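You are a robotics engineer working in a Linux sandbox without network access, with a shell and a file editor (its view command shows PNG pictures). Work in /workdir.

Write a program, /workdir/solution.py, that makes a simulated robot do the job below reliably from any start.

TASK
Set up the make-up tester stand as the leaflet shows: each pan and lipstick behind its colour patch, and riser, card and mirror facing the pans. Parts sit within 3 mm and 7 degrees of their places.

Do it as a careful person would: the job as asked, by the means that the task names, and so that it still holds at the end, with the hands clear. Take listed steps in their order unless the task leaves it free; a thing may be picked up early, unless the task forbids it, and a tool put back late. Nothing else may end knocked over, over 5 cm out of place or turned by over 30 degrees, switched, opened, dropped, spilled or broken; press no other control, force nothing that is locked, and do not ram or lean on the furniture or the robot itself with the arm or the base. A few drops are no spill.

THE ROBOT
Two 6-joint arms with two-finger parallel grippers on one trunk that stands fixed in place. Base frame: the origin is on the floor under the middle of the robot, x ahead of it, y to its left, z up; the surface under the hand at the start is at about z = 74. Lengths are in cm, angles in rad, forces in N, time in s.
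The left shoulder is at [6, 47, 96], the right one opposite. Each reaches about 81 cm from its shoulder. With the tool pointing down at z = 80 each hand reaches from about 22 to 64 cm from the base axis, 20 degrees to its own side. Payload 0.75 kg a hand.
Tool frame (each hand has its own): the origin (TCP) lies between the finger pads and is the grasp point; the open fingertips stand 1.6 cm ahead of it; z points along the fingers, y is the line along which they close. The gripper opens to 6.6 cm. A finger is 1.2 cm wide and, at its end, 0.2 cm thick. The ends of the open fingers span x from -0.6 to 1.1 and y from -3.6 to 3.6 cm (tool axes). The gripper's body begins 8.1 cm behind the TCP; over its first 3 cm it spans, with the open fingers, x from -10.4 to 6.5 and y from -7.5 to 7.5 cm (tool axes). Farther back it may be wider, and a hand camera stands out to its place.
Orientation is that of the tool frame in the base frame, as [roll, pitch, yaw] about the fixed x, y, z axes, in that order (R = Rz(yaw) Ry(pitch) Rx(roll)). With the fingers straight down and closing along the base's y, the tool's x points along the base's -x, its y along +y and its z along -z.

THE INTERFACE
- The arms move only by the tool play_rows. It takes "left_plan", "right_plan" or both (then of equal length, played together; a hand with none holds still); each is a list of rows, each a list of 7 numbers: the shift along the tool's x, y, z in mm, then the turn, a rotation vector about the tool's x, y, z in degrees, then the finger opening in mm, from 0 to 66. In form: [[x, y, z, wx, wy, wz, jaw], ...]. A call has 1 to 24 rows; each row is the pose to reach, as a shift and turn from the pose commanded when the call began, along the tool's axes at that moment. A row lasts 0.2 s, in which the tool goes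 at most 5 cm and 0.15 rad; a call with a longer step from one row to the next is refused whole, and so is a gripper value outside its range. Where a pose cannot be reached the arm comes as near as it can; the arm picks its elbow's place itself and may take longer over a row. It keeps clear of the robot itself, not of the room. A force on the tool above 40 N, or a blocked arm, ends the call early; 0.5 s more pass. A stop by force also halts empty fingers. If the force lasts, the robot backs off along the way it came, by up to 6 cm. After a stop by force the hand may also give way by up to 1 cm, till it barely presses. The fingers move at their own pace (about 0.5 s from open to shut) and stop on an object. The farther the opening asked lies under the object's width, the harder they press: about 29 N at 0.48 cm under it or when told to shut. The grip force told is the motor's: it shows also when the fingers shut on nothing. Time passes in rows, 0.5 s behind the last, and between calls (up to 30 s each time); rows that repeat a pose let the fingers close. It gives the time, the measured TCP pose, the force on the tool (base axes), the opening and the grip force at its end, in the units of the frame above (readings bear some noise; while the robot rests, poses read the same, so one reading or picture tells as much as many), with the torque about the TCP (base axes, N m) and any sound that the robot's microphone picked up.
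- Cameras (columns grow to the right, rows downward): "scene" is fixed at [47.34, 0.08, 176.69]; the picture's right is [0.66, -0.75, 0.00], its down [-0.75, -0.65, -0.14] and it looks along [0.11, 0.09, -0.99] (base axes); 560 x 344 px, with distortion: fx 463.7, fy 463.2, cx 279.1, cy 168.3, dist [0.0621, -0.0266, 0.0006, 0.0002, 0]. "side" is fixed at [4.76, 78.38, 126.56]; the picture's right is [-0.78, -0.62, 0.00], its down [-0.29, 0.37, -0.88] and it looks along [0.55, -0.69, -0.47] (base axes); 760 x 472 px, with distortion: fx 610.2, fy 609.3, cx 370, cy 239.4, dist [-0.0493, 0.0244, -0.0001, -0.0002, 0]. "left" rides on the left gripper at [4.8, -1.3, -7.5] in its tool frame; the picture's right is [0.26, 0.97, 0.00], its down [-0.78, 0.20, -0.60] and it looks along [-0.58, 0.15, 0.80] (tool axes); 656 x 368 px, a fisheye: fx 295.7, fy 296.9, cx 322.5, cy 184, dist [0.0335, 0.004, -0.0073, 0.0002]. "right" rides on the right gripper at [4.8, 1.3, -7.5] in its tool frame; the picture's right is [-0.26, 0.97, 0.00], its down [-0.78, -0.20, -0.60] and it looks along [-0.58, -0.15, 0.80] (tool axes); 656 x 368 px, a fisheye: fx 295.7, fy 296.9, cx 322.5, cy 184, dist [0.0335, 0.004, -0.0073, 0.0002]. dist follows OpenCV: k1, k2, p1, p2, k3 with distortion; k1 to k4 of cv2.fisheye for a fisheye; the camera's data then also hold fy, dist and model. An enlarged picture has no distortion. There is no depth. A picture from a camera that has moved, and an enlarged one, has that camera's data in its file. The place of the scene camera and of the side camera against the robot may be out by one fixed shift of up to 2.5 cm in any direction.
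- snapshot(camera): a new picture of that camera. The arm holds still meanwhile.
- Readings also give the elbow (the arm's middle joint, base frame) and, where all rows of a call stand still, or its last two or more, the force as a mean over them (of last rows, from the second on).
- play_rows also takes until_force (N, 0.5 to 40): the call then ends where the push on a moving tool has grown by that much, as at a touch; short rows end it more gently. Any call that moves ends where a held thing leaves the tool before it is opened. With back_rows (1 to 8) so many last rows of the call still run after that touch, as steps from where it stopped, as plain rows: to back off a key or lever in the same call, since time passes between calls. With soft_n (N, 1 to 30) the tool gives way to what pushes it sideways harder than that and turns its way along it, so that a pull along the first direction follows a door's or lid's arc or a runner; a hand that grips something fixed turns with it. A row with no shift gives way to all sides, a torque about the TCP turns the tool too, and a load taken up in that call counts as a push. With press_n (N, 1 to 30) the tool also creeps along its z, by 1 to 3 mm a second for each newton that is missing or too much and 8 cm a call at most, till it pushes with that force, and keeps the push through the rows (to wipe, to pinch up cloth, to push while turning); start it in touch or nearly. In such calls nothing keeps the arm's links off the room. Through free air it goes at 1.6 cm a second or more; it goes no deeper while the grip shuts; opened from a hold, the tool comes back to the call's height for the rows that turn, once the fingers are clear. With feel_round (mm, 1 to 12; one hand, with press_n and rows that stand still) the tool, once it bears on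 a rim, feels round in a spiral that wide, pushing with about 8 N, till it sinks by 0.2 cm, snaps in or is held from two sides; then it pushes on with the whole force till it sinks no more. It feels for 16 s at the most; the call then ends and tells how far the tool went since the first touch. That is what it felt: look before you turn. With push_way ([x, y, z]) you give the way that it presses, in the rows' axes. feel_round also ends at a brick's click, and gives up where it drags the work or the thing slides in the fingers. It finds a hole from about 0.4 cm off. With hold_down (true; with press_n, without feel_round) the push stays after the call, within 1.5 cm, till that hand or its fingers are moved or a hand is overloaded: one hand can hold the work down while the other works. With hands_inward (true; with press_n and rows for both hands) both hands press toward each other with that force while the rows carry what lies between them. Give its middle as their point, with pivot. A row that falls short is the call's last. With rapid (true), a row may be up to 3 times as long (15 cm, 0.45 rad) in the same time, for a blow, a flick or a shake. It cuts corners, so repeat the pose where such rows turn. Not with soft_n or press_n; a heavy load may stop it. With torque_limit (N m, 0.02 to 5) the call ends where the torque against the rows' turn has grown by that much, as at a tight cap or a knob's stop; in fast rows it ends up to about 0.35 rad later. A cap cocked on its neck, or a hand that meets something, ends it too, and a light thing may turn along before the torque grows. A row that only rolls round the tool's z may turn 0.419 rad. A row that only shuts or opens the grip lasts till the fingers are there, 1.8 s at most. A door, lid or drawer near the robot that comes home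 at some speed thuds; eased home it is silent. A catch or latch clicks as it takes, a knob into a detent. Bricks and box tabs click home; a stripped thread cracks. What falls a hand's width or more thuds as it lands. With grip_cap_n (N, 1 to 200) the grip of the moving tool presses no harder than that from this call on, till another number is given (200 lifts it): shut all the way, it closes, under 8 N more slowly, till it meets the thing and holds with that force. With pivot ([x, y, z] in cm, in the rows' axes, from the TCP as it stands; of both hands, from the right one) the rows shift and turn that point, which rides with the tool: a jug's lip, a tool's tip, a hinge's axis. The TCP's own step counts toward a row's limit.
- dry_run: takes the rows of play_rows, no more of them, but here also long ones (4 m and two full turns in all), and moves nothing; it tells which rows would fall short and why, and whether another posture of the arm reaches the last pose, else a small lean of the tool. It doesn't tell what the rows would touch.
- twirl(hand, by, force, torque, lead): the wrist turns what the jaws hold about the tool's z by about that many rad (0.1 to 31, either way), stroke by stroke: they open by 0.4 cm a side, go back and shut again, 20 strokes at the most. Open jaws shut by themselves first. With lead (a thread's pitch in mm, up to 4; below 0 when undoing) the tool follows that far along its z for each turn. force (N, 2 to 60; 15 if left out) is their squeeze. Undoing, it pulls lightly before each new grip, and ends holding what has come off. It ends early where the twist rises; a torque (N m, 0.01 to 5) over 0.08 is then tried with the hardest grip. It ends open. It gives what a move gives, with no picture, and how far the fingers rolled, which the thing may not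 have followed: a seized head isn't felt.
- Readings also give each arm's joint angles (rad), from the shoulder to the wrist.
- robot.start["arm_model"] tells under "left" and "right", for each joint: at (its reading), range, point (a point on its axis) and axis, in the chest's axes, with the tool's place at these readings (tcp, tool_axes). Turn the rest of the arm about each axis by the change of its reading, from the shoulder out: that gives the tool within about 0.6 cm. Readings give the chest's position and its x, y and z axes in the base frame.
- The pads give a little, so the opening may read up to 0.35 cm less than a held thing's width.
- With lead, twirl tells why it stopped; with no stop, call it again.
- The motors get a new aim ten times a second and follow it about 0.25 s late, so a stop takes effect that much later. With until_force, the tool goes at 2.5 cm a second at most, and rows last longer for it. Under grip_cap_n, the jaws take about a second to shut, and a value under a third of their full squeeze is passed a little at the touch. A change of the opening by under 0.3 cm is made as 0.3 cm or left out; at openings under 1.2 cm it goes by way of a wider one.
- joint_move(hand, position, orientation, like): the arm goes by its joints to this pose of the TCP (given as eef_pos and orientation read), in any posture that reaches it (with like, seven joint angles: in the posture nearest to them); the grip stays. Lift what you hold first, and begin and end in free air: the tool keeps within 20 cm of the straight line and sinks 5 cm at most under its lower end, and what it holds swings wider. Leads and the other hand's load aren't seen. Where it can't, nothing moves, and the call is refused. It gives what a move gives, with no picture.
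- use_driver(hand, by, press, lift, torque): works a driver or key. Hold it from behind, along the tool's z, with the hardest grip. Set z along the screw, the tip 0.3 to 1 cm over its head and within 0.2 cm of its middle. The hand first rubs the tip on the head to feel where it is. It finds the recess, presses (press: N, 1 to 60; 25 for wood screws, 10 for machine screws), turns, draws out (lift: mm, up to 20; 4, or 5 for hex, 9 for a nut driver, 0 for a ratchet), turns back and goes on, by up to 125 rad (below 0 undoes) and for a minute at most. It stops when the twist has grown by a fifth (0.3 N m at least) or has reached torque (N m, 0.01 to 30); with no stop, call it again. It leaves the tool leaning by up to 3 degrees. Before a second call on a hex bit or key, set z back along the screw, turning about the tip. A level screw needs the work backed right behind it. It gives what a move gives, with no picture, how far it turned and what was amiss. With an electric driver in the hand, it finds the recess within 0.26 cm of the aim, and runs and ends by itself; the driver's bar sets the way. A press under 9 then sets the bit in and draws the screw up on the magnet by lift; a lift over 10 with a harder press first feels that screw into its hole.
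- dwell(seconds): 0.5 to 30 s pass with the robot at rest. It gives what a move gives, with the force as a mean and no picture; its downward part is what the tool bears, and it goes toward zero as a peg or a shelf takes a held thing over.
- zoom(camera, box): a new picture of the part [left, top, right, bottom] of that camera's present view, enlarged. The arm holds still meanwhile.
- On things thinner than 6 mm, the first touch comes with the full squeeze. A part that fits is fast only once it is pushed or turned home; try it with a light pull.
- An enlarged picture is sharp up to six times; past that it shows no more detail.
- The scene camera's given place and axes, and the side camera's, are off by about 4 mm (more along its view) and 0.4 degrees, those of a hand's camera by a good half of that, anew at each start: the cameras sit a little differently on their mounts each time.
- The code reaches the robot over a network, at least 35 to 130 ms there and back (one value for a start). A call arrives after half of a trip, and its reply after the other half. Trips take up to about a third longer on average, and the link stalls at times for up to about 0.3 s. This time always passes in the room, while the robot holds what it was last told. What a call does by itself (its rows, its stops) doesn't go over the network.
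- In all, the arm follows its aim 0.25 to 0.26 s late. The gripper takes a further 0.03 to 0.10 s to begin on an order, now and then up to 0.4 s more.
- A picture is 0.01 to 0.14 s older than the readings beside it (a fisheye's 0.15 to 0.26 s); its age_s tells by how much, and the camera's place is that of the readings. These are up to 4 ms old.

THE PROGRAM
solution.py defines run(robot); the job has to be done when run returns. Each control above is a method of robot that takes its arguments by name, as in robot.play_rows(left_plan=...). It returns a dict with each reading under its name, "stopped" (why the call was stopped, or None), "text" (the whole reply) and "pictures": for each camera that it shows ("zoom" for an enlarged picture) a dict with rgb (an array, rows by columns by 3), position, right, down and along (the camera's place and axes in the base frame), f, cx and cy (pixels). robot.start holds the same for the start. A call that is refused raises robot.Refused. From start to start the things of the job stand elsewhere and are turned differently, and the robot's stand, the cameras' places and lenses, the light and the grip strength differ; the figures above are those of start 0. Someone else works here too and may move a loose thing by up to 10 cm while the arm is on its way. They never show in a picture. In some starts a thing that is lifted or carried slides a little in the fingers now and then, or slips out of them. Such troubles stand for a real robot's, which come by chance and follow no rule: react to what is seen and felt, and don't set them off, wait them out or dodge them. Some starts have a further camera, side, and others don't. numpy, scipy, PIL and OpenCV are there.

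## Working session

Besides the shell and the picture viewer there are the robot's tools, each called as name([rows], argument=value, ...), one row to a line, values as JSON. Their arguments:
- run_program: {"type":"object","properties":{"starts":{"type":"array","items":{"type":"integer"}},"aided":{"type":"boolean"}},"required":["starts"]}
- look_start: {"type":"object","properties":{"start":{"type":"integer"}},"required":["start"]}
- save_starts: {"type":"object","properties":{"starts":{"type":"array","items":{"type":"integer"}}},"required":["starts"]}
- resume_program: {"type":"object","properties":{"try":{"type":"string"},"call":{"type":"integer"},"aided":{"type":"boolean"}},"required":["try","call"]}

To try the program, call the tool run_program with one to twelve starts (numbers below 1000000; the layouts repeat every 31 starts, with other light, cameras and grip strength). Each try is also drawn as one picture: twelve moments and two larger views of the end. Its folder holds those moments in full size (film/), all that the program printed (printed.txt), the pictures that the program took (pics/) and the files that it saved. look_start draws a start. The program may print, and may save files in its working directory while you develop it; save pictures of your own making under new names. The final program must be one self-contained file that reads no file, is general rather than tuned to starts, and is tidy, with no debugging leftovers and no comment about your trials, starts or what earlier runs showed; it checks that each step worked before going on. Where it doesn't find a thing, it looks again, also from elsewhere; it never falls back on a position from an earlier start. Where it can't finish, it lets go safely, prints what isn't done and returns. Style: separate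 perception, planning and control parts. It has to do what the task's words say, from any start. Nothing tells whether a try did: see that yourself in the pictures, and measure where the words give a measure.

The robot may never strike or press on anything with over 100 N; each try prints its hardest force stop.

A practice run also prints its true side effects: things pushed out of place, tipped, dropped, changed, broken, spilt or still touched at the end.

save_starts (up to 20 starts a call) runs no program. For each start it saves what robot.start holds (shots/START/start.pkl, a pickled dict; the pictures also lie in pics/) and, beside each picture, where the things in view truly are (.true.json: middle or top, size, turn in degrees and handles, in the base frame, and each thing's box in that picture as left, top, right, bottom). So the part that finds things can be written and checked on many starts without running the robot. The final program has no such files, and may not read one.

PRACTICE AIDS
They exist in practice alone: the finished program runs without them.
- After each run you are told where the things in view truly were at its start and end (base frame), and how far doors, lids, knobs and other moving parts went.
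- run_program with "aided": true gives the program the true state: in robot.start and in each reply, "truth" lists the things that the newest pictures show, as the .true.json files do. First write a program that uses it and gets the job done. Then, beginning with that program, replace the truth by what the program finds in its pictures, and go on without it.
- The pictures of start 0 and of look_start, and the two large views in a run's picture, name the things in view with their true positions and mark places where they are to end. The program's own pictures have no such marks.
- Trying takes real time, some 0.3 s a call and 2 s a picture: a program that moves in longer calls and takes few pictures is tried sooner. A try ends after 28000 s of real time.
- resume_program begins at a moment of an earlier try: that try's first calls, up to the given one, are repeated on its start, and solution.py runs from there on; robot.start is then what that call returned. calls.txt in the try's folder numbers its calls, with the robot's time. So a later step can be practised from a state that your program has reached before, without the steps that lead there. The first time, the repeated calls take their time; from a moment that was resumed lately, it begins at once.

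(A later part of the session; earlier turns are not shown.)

```bash
cd /workdir && ls && wc -l src/*.py && cat solution.py && cat tmp/dev.py
```

```text
build.py
pics
runs
shots
solution.py
src
start0
tmp
   41 src/p00_head.py
  216 src/p10_geometry.py
  115 src/p20_parts.py
  200 src/p25_things.py
  273 src/p30_vision.py
   99 src/p35_survey.py
   92 src/p38_look.py
   69 src/p40_kinematics.py
   79 src/p45_calibration.py
  248 src/p50_planning.py
  133 src/p60_control.py
  285 src/p70_job.py
 1850 total
import sys; sys.path.insert(0,'/workdir/tmp')
from dev import *
def run(robot):
    robot=Spy(robot); hook(robot); job=Job(robot); job.survey()
    pickle.dump(job,open('survey.pkl','wb')); print('missing',[t.name for t in job.scene.missing],[(t.name,round(t.front_evidence,2)) for t in job.scene.things if t.shape.marks])
from dbg import *
import sol,time,os
NAMES={'base':'white tester base','riser':'black lipstick riser','big brush':'big blusher brush','slim brush':'slim eyeshadow brush'}
def tname(n): return NAMES.get(n) or n.replace('rose','pink').replace(' pan',' eyeshadow pan').replace(' lipstick',' tester lipstick')
def short(n): return n.replace(' lipstick','L').replace(' pan','P')
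class Spy:
    def __init__(s,robot,n=0): s.r=robot; s.start=robot.start; s.Refused=robot.Refused; s.n=n
    def __getstate__(s): return {'n':s.n,'start':s.start}
    def __setstate__(s,d): s.__dict__.update(d)
    def __getattr__(s,k):
        if k.startswith('__') or k=='r': raise AttributeError(k)
        f=getattr(s.r,k)
        def g(**a):
            s.n+=1; r=f(**a)
            if k=='zoom': s.pic=dict(r['pictures']['zoom'])
            elif r['stopped']: print('  STOPPED',s.n,r['stopped'],'|',r['text'][:200])
            return r
        return g
def dump(name,obj):
    with open(name,'ab') as f: pickle.dump(obj,f)
def load(name):
    out=[]
    with open(name,'rb') as f:
        while True:
            try: out.append(pickle.load(f))
            except EOFError: return out
def hook(spy,save=True):
    old=sol.align; oldp=sol.fit_part; olds=sol.search_all; oldv=sol.View.__init__; oldi=sol.Job.install
    def init(self,p):
        oldv(self,p); self.n=spy.n
        Image.fromarray(p['rgb']).save(f'r{spy.n:04d}.png'); dump('cams.pkl',(spy.n,{k:v for k,v in p.items() if k!='rgb'}))
    sol.View.__init__=init
    def show(view,bodies,others,tag):
        if save: Image.fromarray(overlay(view,bodies,[TABLE,*others])).save(f'o{view.n:04d}{tag}.jpg',quality=88)
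    def align(view,arm,scene,others=(),*a,**k):
        before=arm.pose; t=time.time()
        fits=old(view,arm,scene,others,*a,**k)
        d=six_of(inverse(before)@arm.pose)
        print(f'  look {view.n} {arm.name[0]} {length(d[:3]):.2f}cm {np.degrees(length(d[3:])):.1f}d',' '.join(f"{short(t.name)}:{f.share:.1f}/{f.fill:.1f}/{f.seen}" for t,f in fits.items() if f.seen>=30 and (not f.good or t is scene.base)),f'{time.time()-t:.1f}s')
        dump('looks.pkl',dict(n=view.n,riders=[p for s,p in arm.bodies()],arm=arm.name,cam=view.pose,tool=arm.pose,width=arm.width,load=arm.load and (arm.load.name,arm.load.pose),fits={t.name:(f.pose,f.seen,f.share,f.fill) for t,f in fits.items()}))
        show(view,[(t.shape,f.pose) for t,f in fits.items()],[*arm.bodies(),*others],'')
        return fits
    def fit_part(views,part,play,others):
        before=part.pose; f=oldp(views,part,play,others); d=six_of(inverse(before)@f.pose)
        print(f'  part {[v.n for v in views]} {f.share:.2f}/{f.fill:.2f}/{f.seen}',d[:3].round(2),np.degrees(d[3:]).round(1))
        dump('looks.pkl',dict(part=part.name,ns=[v.n for v in views],pose=f.pose,before=before))
        for v in views: show(v,[(part.shape,f.pose)],others,'p')
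        return f
    def search_all(view,scene,riders=()):
        if not scene.missing: return
        t=time.time(); m=scene.missing; olds(view,scene,riders); new=[x for x in m if x.pose is not None]
        print('  found',view.n,' '.join(f'{short(x.name)}({x.pose[0,3]:.1f},{x.pose[1,3]:.1f},{yaw_of(x.pose):.0f})' for x in new),f'{time.time()-t:.1f}s')
        show(view,scene.bodies(),[(s,view.pose@p) for s,p in riders],'s')
    def install(job,part):
        if not part.done:
            print('==',part.name,'call',spy.n,flush=True); pickle.dump(job,open(f'job{spy.n}.pkl','wb'))
        return oldi(job,part)
    sol.align=align; sol.fit_part=fit_part; sol.search_all=search_all; sol.Job.install=install
def resumed(robot,path):
    job=pickle.load(open(path,'rb')); spy=job.robot; spy.r=robot; spy.Refused=robot.Refused; hook(spy); return job
```

```bash
cd /workdir && cat src/p70_job.py
```

```text
# ---------------------------------------------------------------------------
# The job
# ---------------------------------------------------------------------------

# Places on the table to look at, each with the slant of the look.
LOOKOUTS = [(51, 36, 35), (48, -8, 36), (58, -14, 40), (40, 14, 40), (56, -22, 42), (42, 36, 35), (40, -6, 35),
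            (60, 38, 35), (62, -4, 30), (50, -18, 20), (48, 44, 20), (52, 2, 20), (36, 28, 20), (64, -22, 25)]
ABOVE_MOUTH = 0.35
NEAR, FAR = (14, 8, 4, 3), (24, 14, 8, 4, 3)


class Job:
    def __init__(self, robot):
        self.robot, self.scene = robot, Scene()
        self.arms = [Arm(robot, name) for name in ('left', 'right')]

    def other(self, arm):
        return self.arms[arm is self.arms[0]]

    def travel(self, arm, tool):
        goal = np.clip(arm.calibration.solve(tool), *arm.chain.limits.T)
        arm.sweep(route(arm, goal, Obstacles(room_bodies(self.scene) + self.other(arm).bodies())))

    def park(self, arm):
        """Takes the arm aside, to where its camera can watch the base."""
        eye = np.array([31, -40 * arm.chain.side, 108])
        x, y, z = self.scene.base.place + (0, 0, 4) - eye
        sight = turned('z', math.degrees(math.atan2(y, x))) @ turned('y', math.degrees(math.atan2(math.hypot(x, y), z)))
        tool = shifted(*eye) @ sight @ turned('y', 15) @ shifted(*-arm.mount[:3, 3])
        if length(six_of(inverse(arm.pose) @ tool) * (1, 1, 1, 40, 40, 40)) > 4:
            self.travel(arm, tool)

    def take_in(self, view, arm, searches):
        """Brings all that is known up to date with a view; gives the fit of each thing that was expected in it."""
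        fits = align(view, arm, self.scene, self.other(arm).bodies(), searches)
        search_all(view, self.scene, riders_of(arm))
        return fits

    def look(self, arm, points=None, searches=NEAR):
        view = arm.view(points)
        return view, self.take_in(view, arm, searches)

    def look_at(self, arm, place, slant):
        """Goes to see a place on the table from some way off."""
        self.park(self.other(arm))
        self.travel(arm, viewing(arm, (*place[:2], TABLE_Z), 36, slant))
        view, fits = self.look(arm, searches=FAR)
        check_fronts(view, self.scene, [part for part in self.scene.parts if part not in fits or fits[part].good],
                     [*arm.bodies(), *self.other(arm).bodies()])
        return fits

    def look_at_load(self, arm, twice):
        """Finds the part in the arm's fingers; twice adds the other hand's view."""
        part, views = arm.load, [self.look(arm)[0]]
        if twice:
            around = np.array(list(itertools.product((-7, 7), (-7, 7), (-3, 7)))) + part.pose[:3, 3]
            views.append(self.look(self.other(arm), around, FAR)[0])
        return fit_part(views, part, play_in_fingers(part), [*self.scene.bodies(), *arm.bodies(loaded=False)])

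    def survey(self):
        """Finds the base, calibrates both arms on it and finds all other things."""
        scene = self.scene
        for arm in self.arms:
            arm.sweep([arm.chain.solve(shifted(20, -58 * arm.chain.side, 102) @ turned('y', 180))])
        plain = self.robot.start['pictures']['scene']
        box = box_around(plain, carry(inverse(camera_pose(plain)), np.clip(WORK_AREA, (36, -10, 0), (74, 44, 200))))
        view = View(self.robot.zoom(camera='scene', box=box)['pictures']['zoom'])
        play = moved_spread(spread(z=1.5, rx=0.3, ry=0.3), inverse(view.pose) @ shifted(*WORK_AREA.mean(0)))
        for thing in (scene.base, scene.leaflet):
            if fit := search(view, scene, thing, camera_spread=play if thing is scene.base else None):
                scene.settle(thing, fit.pose)
        for arm, slants in zip(self.arms, ((22, 10, 35), (48, 55, 42))):
            for slant in slants:
                target = (52, 15, TABLE_Z) if scene.base.pose is None else scene.base.place
                self.travel(arm, viewing(arm, target, 34, slant))
                view = arm.view()
                if anchor(view, arm, scene):
                    self.take_in(view, arm, NEAR)
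                    break
            else:
                raise Trouble('the base was not found')
            self.park(arm)
        self.find_missing()

    def find_missing(self):
        """Looks at one place of the table after the other till all things are found, first where some were lost."""
        scene = self.scene
        near = [(*thing.place[:2], slant) for slant in (35, 20) for thing in scene.missing if thing.place is not None]
        for x, y, slant in near + LOOKOUTS:
            if all(thing.sought for thing in scene.missing):
                return
            self.look_at(self.arms[int(y < 5)], (x, y), slant)
        for thing in scene.missing:
            thing.sought = True

    def find_front(self, part):
        """Looks at a part with a print from several places till it is clear which way it faces."""
        arms = sorted(self.arms, key=lambda arm: length(part.place - arm.chain.shoulder))
        for slant, arm in zip((42, 42, 30, 52), arms * 2):
            if part.shape.marks and part.pose is not None and part.front_evidence < 0.3:
                self.look_at(arm, part.place, slant)

    def locate(self, arm, part, doubt):
        """Looks at a part that the arm is about to take."""
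        holder = part.parent if part.parent in self.arms else None
        loose = part if part.root is self.scene.base else part.root
        loose.doubt = max(loose.doubt, doubt)
        view, fits = self.look(arm)
        if holder:
            others = [*self.scene.bodies(), *arm.bodies(), *holder.bodies(loaded=False)]
            fits[part] = fit_part([view], part, spread(doubt, doubt, doubt, 1.5, 1.5, 1.5), others)
        if part not in fits or not fits[part].good or part.pose is None:
            if holder is None and part.pose is not None:
                loose.lose()
                search_all(view, self.scene, riders_of(arm))
            raise Trouble(f'the {part.name} is not where it was')

    def take(self, arm, part, grasp):
        """Goes to the part and shuts the fingers on it."""
        opening = min(grasp.width + GRASP_ROOM, 6.6)
        arm.jaw = min(opening + 1, 6.6)
        for _ in range(3):
            self.travel(arm, part.pose @ grasp.entry @ shifted(z=-STANDOFF))
            self.locate(arm, part, 0.6)
            if length((inverse(arm.pose) @ part.pose @ grasp.entry)[:2, 3]) < 0.7:
                break
        try:
            arm.jaw = opening
            arm.home_in(part.pose @ grasp.entry @ shifted(z=-1.3 - 1.2 * bool(grasp.lean)), 0.3, 2)
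            self.locate(arm, part, 0.3)
            arm.home_in(part.pose @ grasp.entry, 0.13)
            pose = part.pose @ grasp.tipping
            if grasp.lean:
                arm.straight(pose @ grasp.pose, 0.6)
            arm.set_jaw(0)
            if abs(arm.width + 0.07 - grasp.width) > 0.12 + 0.1 * grasp.width:
                raise Trouble(f'the fingers missed the {part.name}')
        except Trouble:
            arm.let_go(opening)
            raise
        part.put(centred(pose, arm.pose, grasp), arm)
        arm.load, arm.grasp = part, grasp

    def pick(self, part, stop):
        self.park(self.other(stop.arm))
        part.offset = stop.seat.offset
        self.take(stop.arm, part, stop.grasp)
        stop.arm.straight(Seat(None, part.pose, stop.seat.depth).raised(stop.seat.depth + HOVER) @ inverse(part.offset))

    def hand_over(self, part, meeting):
        giver, taker = meeting.give.arm, meeting.take.arm
        self.travel(giver, meeting.pose @ inverse(part.offset))
        self.look_at_load(giver, False)
        part.offset = part.offset @ meeting.turn
        self.take(taker, part, meeting.take.grasp)
        giver.let_go(giver.grasp.width + GRASP_ROOM, STANDOFF + 2)
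        self.park(giver)

    def lower(self, arm, part, seat, aside):
        """Lines the held part up over the seat and lowers it. Tells whether it went in."""
        def tool_at(height):
            return seat.raised(height) @ shifted(*aside) @ inverse(part.offset)

        def look(twice):
            self.look_at_load(arm, twice)
            if seat.host and seat.host.pose is None:
                raise Trouble(f'the {seat.host.root.name} is not where it was')

        def miss():
            return inverse(seat.pose @ shifted(*aside)) @ part.pose

        for _ in range(4):
            arm.home_in(tool_at(seat.depth + ABOVE_MOUTH), 0.05 if seat.depth else 0.2, tip=part.offset[:3, 3])
            look(seat.depth > 0)
            print('   miss', miss()[:3, 3].round(2), np.degrees(vector_of(miss())).round(1))
            if seat.depth == 0 or length(miss()[:2, 3]) < 0.07 and lean_of(miss()) < 1.5:
                break
        for height in ([seat.depth - 0.6] if seat.depth > 1 else []) + [-0.15]:
            arm.straight(tool_at(height), 0.4, free=False)
            print('   sunk', miss()[:3, 3].round(2))
            if miss()[2, 3] > max(height + 0.4, 0.3, 0.4 * seat.depth):
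                return False
        look(False)
        print('   seen', miss()[:3, 3].round(2), round(lean_of(miss()), 1))
        return miss()[2, 3] < max(0.3, 0.4 * seat.depth)

    def set_down(self, part, stop):
        """Brings the held part to the seat and lets go of it there."""
        arm, seat = stop.arm, stop.seat
        self.travel(arm, seat.raised(seat.depth + HOVER) @ inverse(part.offset))
        self.look_at_load(arm, False)
        if seat.host and seat.host.pose is None:
            raise Trouble(f'the {seat.host.root.name} is not where it was')
        if length(six_of(part.offset @ stop.grasp.pose)[3:]) > 0.15 or length(carry(part.offset @ stop.grasp.pose, FINGERTIP) - FINGERTIP) > 0.5:
            raise Trouble(f'the {part.name} has slid in the fingers')
        try:
            for aside in [(0, 0), (0, 0), *circle(0.13, 4)]:
                if self.lower(arm, part, seat, aside):
                    break
                arm.straight(seat.raised(seat.depth + 0.8) @ inverse(part.offset))
            else:
                part.failed.add((arm, arm.grasp))
                raise Trouble(f'the {part.name} did not go in')
        except Trouble:
            arm.straight(shifted(z=seat.depth + HOVER) @ arm.pose)
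            raise
        part.put(seat.pose, seat.host)
        arm.let_go(stop.opening)
        if seat.host is part.home.host:
            self.check_seat(arm, part)

    def check_seat(self, arm, part):
        """Looks whether a part that was let go at its place sits there."""
        part.done, seated = True, part.offset
        view, _ = self.look(arm)
        if part.pose is not None:
            fit = fit_part([view], part, spread(0.08, 0.08, 0.3, 2, 2, 2), [*self.scene.bodies([part]), *arm.bodies()])
            miss = inverse(seated) @ part.offset
            print('   left', miss[:3, 3].round(2), np.degrees(vector_of(miss)).round(1), f'{fit.share:.2f} {fit.fill:.2f}')
            part.offset, part.doubt = seated, 0.1

    def shed(self, arm):
        """Sets the arm's load down on the table."""
        part, tool = arm.load, shedding(self.scene, arm)
        if tool is not None:
            self.travel(arm, shifted(z=HOVER) @ tool)
            arm.straight(tool, free=False)
        part.lose()
        arm.let_go(arm.grasp.width + RELEASE_ROOM)

    def advance(self, part):
        """Takes a part to its place, or a stage nearer to it."""
        self.find_missing()
        if part.parent not in self.arms and part.pose is not None:
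            self.find_front(part)
        if part.pose is None or part.home.host.pose is None:
            raise Trouble(f'the {part.name} or its place was not found')
        cost, steps = plan(self.scene, part, self.arms)
        if steps is None:
            if part.parent in self.arms:
                self.shed(part.parent)
            raise Trouble(f'no way was found for the {part.name}')
        print(part.name, 'cost', round(cost, 2), [(s.arm.name, round(180 - lean_of(s.grasp.pose)), s.grasp.lean) for s in steps[:2]], len(steps), steps[1].seat.slant)
        if isinstance(steps[0], Stop):
            self.pick(part, steps[0])
        for meeting in steps[2:]:
            self.hand_over(part, meeting)
        self.set_down(part, steps[1])

    def install(self, part):
        """Tries several times to get a part to its place; the hands are empty afterwards."""
        part.root.sought = False
        for _ in range(8):
            if part.done or not getattr(part.home.host, 'done', True):
                break
            try:
                self.advance(part)
            except Trouble as trouble:
                print(f'Trouble: {trouble}.')
        if part.parent in self.arms:
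            self.shed(part.parent)


def centred(pose, tool, grasp):
    """Where a part at pose comes to lie when the fingers shut on it: their faces bring its own in line."""
    held = inverse(tool) @ pose
    meant = inverse(grasp.pose)
    point = carry(grasp.pose, FINGERTIP)
    error = vector_of(held[:3, :3] @ meant[:3, :3].T) * (0, 1, 0)
    rotation = rotation_of(error) @ meant[:3, :3]
    return tool @ rigid(rotation, carry(held, point) * (1, 0, 1) - rotation @ point)


def run(robot):
    job = Job(robot)
    try:
        job.survey()
        for part in job.scene.parts:
            job.install(part)
        for arm in job.arms:
            job.park(arm)
    except (Trouble, robot.Refused) as trouble:
        print(f'Stopped: {trouble}.')
    undone = [part.name for part in job.scene.parts if not part.done]
    print(f"Not in place: {', '.join(undone)}." if undone else 'All parts are in place.')
```

```bash
cd /workdir && cat src/p00_head.py src/p10_geometry.py src/p20_parts.py
```

```text
"""Sets up the make-up tester stand in the order of its leaflet."""
import functools
import itertools
import math
from dataclasses import dataclass, field

import cv2
import numpy as np
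from scipy.spatial import ConvexHull
from scipy.spatial.transform import Rotation

TABLE_Z = 74.0

# Colour of a top face under white balance, then the range of shading that it shows.
COLOURS = {
    'table': ((0.39, 0.57, 0.58), 0.25, 1.3),
    'glass': ((0.39, 0.57, 0.58), 0.2, 1.3),
    'white': ((1.00, 1.00, 1.00), 0.5, 1.7),
    'shade': ((0.55, 0.58, 0.58), 0.4, 1.35),
    'black': ((0.20, 0.21, 0.21), 0.1, 1.4),
    'brass': ((0.90, 0.78, 0.37), 0.2, 1.5),
    'wood': ((0.85, 0.65, 0.42), 0.25, 1.2),
    'blue': ((0.26, 0.43, 0.77), 0.14, 1.3),
    'brown': ((0.50, 0.34, 0.24), 0.14, 1.3),
    'gold': ((0.92, 0.75, 0.30), 0.14, 1.3),
    'green': ((0.30, 0.63, 0.36), 0.14, 1.3),
    'grey': ((0.49, 0.51, 0.53), 0.14, 1.3),
    'orange': ((0.96, 0.55, 0.25), 0.14, 1.3),
    'pink': ((0.96, 0.65, 0.77), 0.14, 1.3),
    'purple': ((0.52, 0.33, 0.70), 0.14, 1.3),
    'red': ((0.80, 0.22, 0.24), 0.14, 1.3),
    'rose': ((0.92, 0.50, 0.68), 0.14, 1.3),
    'card': ((0.95, 0.72, 0.82), 0.35, 1.2),
    'blush': ((0.88, 0.56, 0.69), 0.35, 1.2),
    'cream': ((0.92, 0.84, 0.81), 0.35, 1.2),
    'petrol': ((0.20, 0.50, 0.52), 0.25, 1.2),
    'hair': ((0.42, 0.33, 0.27), 0.14, 1.3),
}
COLOUR_INDEX = {name: index for index, name in enumerate(COLOURS)}


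# ---------------------------------------------------------------------------
# Geometry: poses are 4 x 4 matrices, lengths are in cm
# ---------------------------------------------------------------------------

def rigid(rotation=None, shift=(0, 0, 0)):
    pose = np.eye(4)
    if rotation is not None:
        pose[:3, :3] = rotation
    pose[:3, 3] = shift
    return pose


def rotation_of(vector):
    return cv2.Rodrigues(np.asarray(vector, float))[0]


def vector_of(rotation):
    return Rotation.from_matrix(rotation[:3, :3]).as_rotvec()


def shifted(x=0.0, y=0.0, z=0.0):
    return rigid(None, (x, y, z))


def turned(axis, degrees):
    return rigid(rotation_of(np.eye(3)['xyz'.index(axis)] * np.radians(degrees)))


def turned_about(point, axis, degrees):
    return shifted(*point) @ turned(axis, degrees) @ shifted(*np.negative(point))


def standing(x, y, yaw, z=TABLE_Z):
    return shifted(x, y, z) @ turned('z', yaw)


def inverse(pose):
    return rigid(pose[:3, :3].T, -pose[:3, :3].T @ pose[:3, 3])


def carry(pose, points):
    return np.asarray(points, float) @ pose[:3, :3].T + pose[:3, 3]


def twist(six):
    """The pose with the shift six[:3] and the rotation vector six[3:]."""
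    return rigid(rotation_of(six[3:]), six[:3])


def six_of(pose):
    return np.r_[pose[:3, 3], vector_of(pose)]


def between(start, end, share):
    turn = rotation_of(share * vector_of(start[:3, :3].T @ end[:3, :3]))
    return rigid(start[:3, :3] @ turn, start[:3, 3] + share * (end[:3, 3] - start[:3, 3]))


def yaw_of(pose):
    return np.degrees(np.arctan2(pose[1, 0] - pose[0, 1], pose[0, 0] + pose[1, 1]))


def lean_of(pose):
    return np.degrees(np.arccos(np.clip(pose[2, 2], -1, 1)))


def wrapped(degrees, period=360):
    return (degrees + period / 2) % period - period / 2


def length(vectors):
    return np.linalg.norm(vectors, axis=-1)


def unit(vectors):
    return vectors / np.maximum(length(vectors), 1e-9)[..., None]


class Solid:
    """A convex body of one colour."""

    def __init__(self, colour, points, outlined=True):
        self.colour, self.outlined = colour, outlined
        self.points = np.asarray(points, float)
        self.hull = ConvexHull(self.points)
        self.planes = np.unique(self.hull.equations.round(6) + 0.0, axis=0)

    def moved(self, pose):
        return Solid(self.colour, carry(pose, self.points), self.outlined)

    def edges(self):
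        """Each edge as its two ends and the normals of its two faces."""
        normals = self.hull.equations[:, :3]
        for face, neighbours in enumerate(self.hull.neighbors):
            for corner, other in enumerate(neighbours):
                if other > face and normals[face] @ normals[other] < 0.9999:
                    ends = self.points[np.delete(self.hull.simplices[face], corner)]
                    yield ends[0], ends[1], normals[face], normals[other]


def block(colour, width, depth, low, high, at=(0, 0), outlined=True):
    corners = [(at[0] + a * width / 2, at[1] + b * depth / 2, z)
               for a in (-1, 1) for b in (-1, 1) for z in (low, high)]
    return Solid(colour, corners, outlined)


def circle(radius, sides=20):
    angles = np.arange(sides) * 2 * np.pi / sides
    return radius * np.column_stack([np.cos(angles), np.sin(angles)])


def lathed(colour, profile, at=(0, 0), outlined=True):
    """A round body about an upright axis; profile lists (radius, height)."""
    return Solid(colour, [(*(point + at), z) for radius, z in profile for point in circle(radius)], outlined)


def rectangle(width, depth):
    return np.array([(-1, -1), (1, -1), (1, 1), (-1, 1)]) * (width / 2, depth / 2)


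class Mark:
    """A flat convex outline on a face: a print or a hole. It lies in the x-y plane of its pose."""

    def __init__(self, colour, ground, outline, pose):
        self.colour, self.ground = colour, ground
        self.points = carry(pose, np.column_stack([outline, np.zeros(len(outline))]))
        self.outline, self.pose, self.normal = outline, pose, pose[:3, 2]

    def moved(self, pose):
        return Mark(self.colour, self.ground, self.outline, pose @ self.pose)


class Shape:
    """Solids and marks, with points sampled along all their edges."""

    def __init__(self, solids, marks=(), step=0.25):
        self.solids, self.marks = list(solids), list(marks)
        rows = []
        for solid in self.solids:
            if solid.outlined:
                rows += [(*edge, solid.colour, None) for edge in solid.edges()]
        for mark in self.marks:
            for start, end in zip(mark.points, np.roll(mark.points, -1, axis=0)):
                outward = unit(np.cross(end - start, mark.normal))
                rows.append((start, end, mark.normal, outward, mark.colour, mark.ground))
        samples = []
        for start, end, first, second, colour, ground in rows:
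            count = max(1, round(length(end - start) / step))
            for share in (np.arange(count) + 0.5) / count:
                samples.append([*(start + share * (end - start)), *unit(end - start), *first, *second,
                                COLOUR_INDEX[colour], COLOUR_INDEX.get(ground, -1)])
        samples = np.array(samples).reshape(-1, 14)
        self.edge_points, self.edge_ways, self.first, self.second = np.split(samples[:, :12], 4, axis=1)
        self.inner, self.outer = samples[:, 12:].T.astype(int)
        self.points = np.vstack([solid.points for solid in self.solids])
        low, high = self.points.min(0), self.points.max(0)
        self.middle, self.radius = (low + high) / 2, length(high - low) / 2
        self.planes = np.vstack([solid.planes for solid in self.solids])
        self.first_planes = np.cumsum([0, *(len(solid.planes) for solid in self.solids[:-1])])
        self.fillers = self.scattered(120)

    def scattered(self, count):
        """Points strewn through the solids."""
        random = np.random.default_rng(0)
        areas = np.array([solid.hull.area * (solid.outlined + 1e-6) for solid in self.solids])
        solids = [self.solids[index] for index in random.choice(len(areas), count, p=areas / areas.sum())]
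        weights = [random.dirichlet(np.full(len(solid.points), 2 / len(solid.points))) for solid in solids]
        return np.array([(0.85 * weight + 0.15 / len(weight)) @ solid.points for weight, solid in zip(weights, solids)])

    def probes(self):
        """The corners, and points about half a centimetre apart along all edges."""
        points = np.vstack([self.points, *(np.linspace(start, end, int(length(end - start) / 0.5) + 2)
                                           for solid in self.solids for start, end, _, _ in solid.edges())])
        return points[np.unique(np.round(points / 0.3), axis=0, return_index=True)[1]]

    def first_hit(self, origin, rays):
        """How far along each ray (of unit length) the shape is met, and the colour there."""
        depth, colour = np.full(len(rays), np.inf), np.full(len(rays), -1)
        along = rays @ (self.middle - origin)
        near = np.flatnonzero(length(self.middle - origin) ** 2 - along ** 2 < self.radius ** 2)
        for solid in self.solids if len(near) else ():
            slope = rays[near] @ solid.planes[:, :3].T
            slope[np.abs(slope) < 1e-12] = 1e-12
            reach = -(solid.planes[:, :3] @ origin + solid.planes[:, 3]) / slope
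            entry = np.where(slope < 0, reach, 0).max(1)
            hit = (entry > 0) & (entry < np.where(slope > 0, reach, np.inf).min(1)) & (entry < depth[near])
            depth[near[hit]], colour[near[hit]] = entry[hit], COLOUR_INDEX[solid.colour]
        for mark in self.marks if len(near) else ():
            height = (origin - mark.points[0]) @ mark.normal
            if height > 0:
                reach = height / np.maximum(-rays[near] @ mark.normal, 1e-9)
                inward = np.cross(mark.normal, np.roll(mark.points, -1, axis=0) - mark.points)
                inside = (origin + reach[:, None] * rays[near]) @ inward.T > (mark.points * inward).sum(1)
                colour[near[inside.all(1) & (np.abs(reach - depth[near]) < 0.05)]] = COLOUR_INDEX[mark.colour]
        return depth, colour

    def distance(self, points):
        """A lower bound of the least distance of the points from the shape; below 0 if one is inside."""
        heights = self.planes[:, :3] @ points.T + self.planes[:, 3:]
        return np.maximum.reduceat(heights, self.first_planes).min()


def gap_between(shape, pose, other, other_pose, within=3.0):
    """About the gap between two bodies, as far as it is less than within."""
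    relative = inverse(other_pose) @ pose
    middle = carry(relative, shape.middle[None])
    if length(middle[0] - other.middle) > shape.radius + other.radius + within \
            or other.distance(middle) > shape.radius + within:
        return within
    gap = min(within, other.distance(carry(relative, shape.probes)))
    if gap < other.radius:
        gap = min(gap, shape.distance(carry(inverse(relative), other.probes)))
    return gap


# ---------------------------------------------------------------------------
# The kit. A part's x runs to the right and its y to the back, as seen from its front.
# ---------------------------------------------------------------------------

PLATE_TOP = 1.6
COLUMNS = (-9.5, -5.5, -1.5, 2.5)
PAN_ROWS = ((-1.1, ('pink', 'purple', 'blue', 'green')), (-5.6, ('grey', 'gold', 'orange', 'brown')))
LIPSTICK_ROW = ('red', 'rose', 'orange', 'purple')
RISER_AT, SLOT_AT, SOCKET_AT = (-3.5, 3.5), (-3.5, 7.0), (8.6, 3.6)
BIG_TUBE_AT, SMALL_TUBE_AT = (6.8, -4.8), (10.3, -2.2)


def white_block(width, depth, low, high, at=(0, 0)):
    """Only the top of a white block stands out; its sides fade into their shadow."""
    return block('white', width, depth, high - 0.02, high, at), block('shade', width, depth, low, high - 0.02, at, False)


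def base_shape():
    solids = [*white_block(24, 16.4, 0, PLATE_TOP), *white_block(13, 1.5, PLATE_TOP, 3.0, SLOT_AT),
              block('brass', 2.35, 2.35, PLATE_TOP, 3.57, SOCKET_AT),
              lathed('brass', [(0.94, PLATE_TOP), (0.94, 4.2)], BIG_TUBE_AT),
              lathed('brass', [(0.74, PLATE_TOP), (0.74, 4.2)], SMALL_TUBE_AT)]
    solids += [lathed('brass', [(0.35, PLATE_TOP), (0.35, 2.2), (0.2, 2.4)], (RISER_AT[0] + side, RISER_AT[1]))
               for side in (-6, 6)]
    marks = [Mark(colour, 'white', rectangle(2.4, 0.55), shifted(x, y - 1.9, PLATE_TOP + 0.005))
             for y, colours in PAN_ROWS for x, colour in zip(COLUMNS, colours)]
    return Shape(solids, marks)


def pan_shape(colour):
    return Shape([block(colour, 2.67, 2.67, 0, 1.45)], step=0.12)


def lipstick_shape(colour):
    return Shape([block(colour, 1.86, 1.86, 0, 4.14), lathed('brass', [(0.735, 4.14), (0.735, 5.55)]),
                  lathed(colour, [(0.61, 5.55), (0.61, 6.3), (0.43, 7.0), (0.15, 7.3)])], step=0.15)


def riser_shape():
    marks = [Mark(colour, 'black', rectangle(2.03, 1.15), shifted(x - RISER_AT[0], -1.705, 1.75) @ turned('x', 90))
             for x, colour in zip(COLUMNS, LIPSTICK_ROW)]
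    return Shape([block('black', 16, 3.4, 0, 2.78)], marks)


def card_shape():
    corners = rectangle(12, 13.4) + (0, 6.7)
    prints = [('card', corners)]
    for colour, radius, middle in (('blush', 4.8, (-3.7, 2.05)), ('cream', 4.0, (4.0, 1.85))):
        blob = np.clip(circle(radius, 40) + middle, corners[0], corners[2])
        prints.append((colour, blob[ConvexHull(blob).vertices]))
    return Shape([block('white', 12, 0.3, 0, 13.4)],
                 [Mark(colour, 'white', outline, shifted(y=-0.155) @ turned('x', 90)) for colour, outline in prints])


def mirror_shape():
    disc = [(x, side * 0.325, 9.9 + z) for side in (-1, 1) for x, z in circle(2.88, 32)]
    marks = [Mark(colour, 'brass', circle(2.6, 32), turned('z', yaw) @ shifted(0, -0.33, 9.9) @ turned('x', 90))
             for colour, yaw in (('glass', 0), ('card', 180))]
    return Shape([block('brass', 0.8, 0.8, 0, 7.05), Solid('brass', disc)], marks, step=0.15)


def big_brush_shape():
    return Shape([lathed('pink', [(0.6, 0), (0.6, 7.8)]), lathed('brass', [(0.64, 7.8), (0.64, 9.8)]),
                  lathed('hair', [(0.64, 9.8), (1.14, 10.6), (1.27, 11.5), (1.0, 12.4), (0.3, 12.9)])], step=0.15)


def slim_brush_shape():
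    return Shape([lathed('petrol', [(0.38, 0), (0.38, 8.8)]), lathed('brass', [(0.43, 8.8), (0.43, 10.8)]),
                  lathed('hair', [(0.43, 10.8), (0.47, 11.6), (0.15, 12.5)])], step=0.15)


def holder_shape():
    return Shape([block('wood', 15.6, 3.96, 0, 3.0)])


def foot_shape():
    return Shape([block('wood', 10, 4, 0, 0.6), block('wood', 10, 1.6, 0.6, 2.4)])


def leaflet_shape():
    return Shape([block('white', 42, 0.3, low, high, (0, 0.15), high < 20).moved(turned('x', -15))
                  for low, high in ((0.1, 3), (3, 12), (12, 31.2))], step=0.5)


TABLE = (Shape([block('table', 200, 200, -3, 0, outlined=False)]), shifted(50, 0, TABLE_Z))
WALL = Shape([block('white', 120, 2, 0, 60, (0, 14.5), False)])
TRUNK = (Shape([block('black', 34, 130, 0, 11, outlined=False)]), shifted(2, 0, TABLE_Z))
FOREARM = Shape([block('black', 5.5, 5.5, -26, 2.5, outlined=False)])
SPOT = Shape([lathed('table', [(3.2, 0.5), (3.2, 4)], outlined=False)])
FINGERTIP = np.array([0.38, 0.0, 1.7])


@functools.lru_cache(maxsize=2)
def palm_shape(side):
    """The gripper without its fingers, in the tool's axes; side is the sign of the camera's y."""
    return Shape([block('black', 5.4, 15, -11, -8.1, (0.15, 0), False),
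                  block('black', 2.8, 2.8, -9.7, -6.9, (5.3, 1.4 * side), False),
                  block('black', 5.6, 6, -14, -8.1, (-7.8, 0), False),
                  block('black', 10, 6, -14, -10, (-2, 0), False), block('black', 6, 6, -22, -11, outlined=False)])


@functools.lru_cache(maxsize=64)
def finger_shape(opening):
    """Both fingers in the tool's axes; only their wedges are outlined."""
    solids = []
    for side in (-1, 1):
        wedge = [(x, y, 1.7) for x in (-0.12, 0.88) for y in (0.027, 0.196)]
        wedge += [(x, y, -3.5) for x in (-1.22, 1.98) for y in (0.497, 2.27)]
        root = [(x, y, z) for x, z in ((-1.3, -3.4), (2.1, -3.4), (-2.2, -4.2), (2.95, -4.2), (-2.2, -8.1), (2.4, -8.1),
                                       (2.95, -5.4)) for y in (0.49, 2.55)]
        solids += [Solid('black', [(x, side * (opening / 2 + y), z) for x, y, z in corners], corners is wedge)
                   for corners in (wedge, root)]
    return Shape(solids, step=0.15)
```

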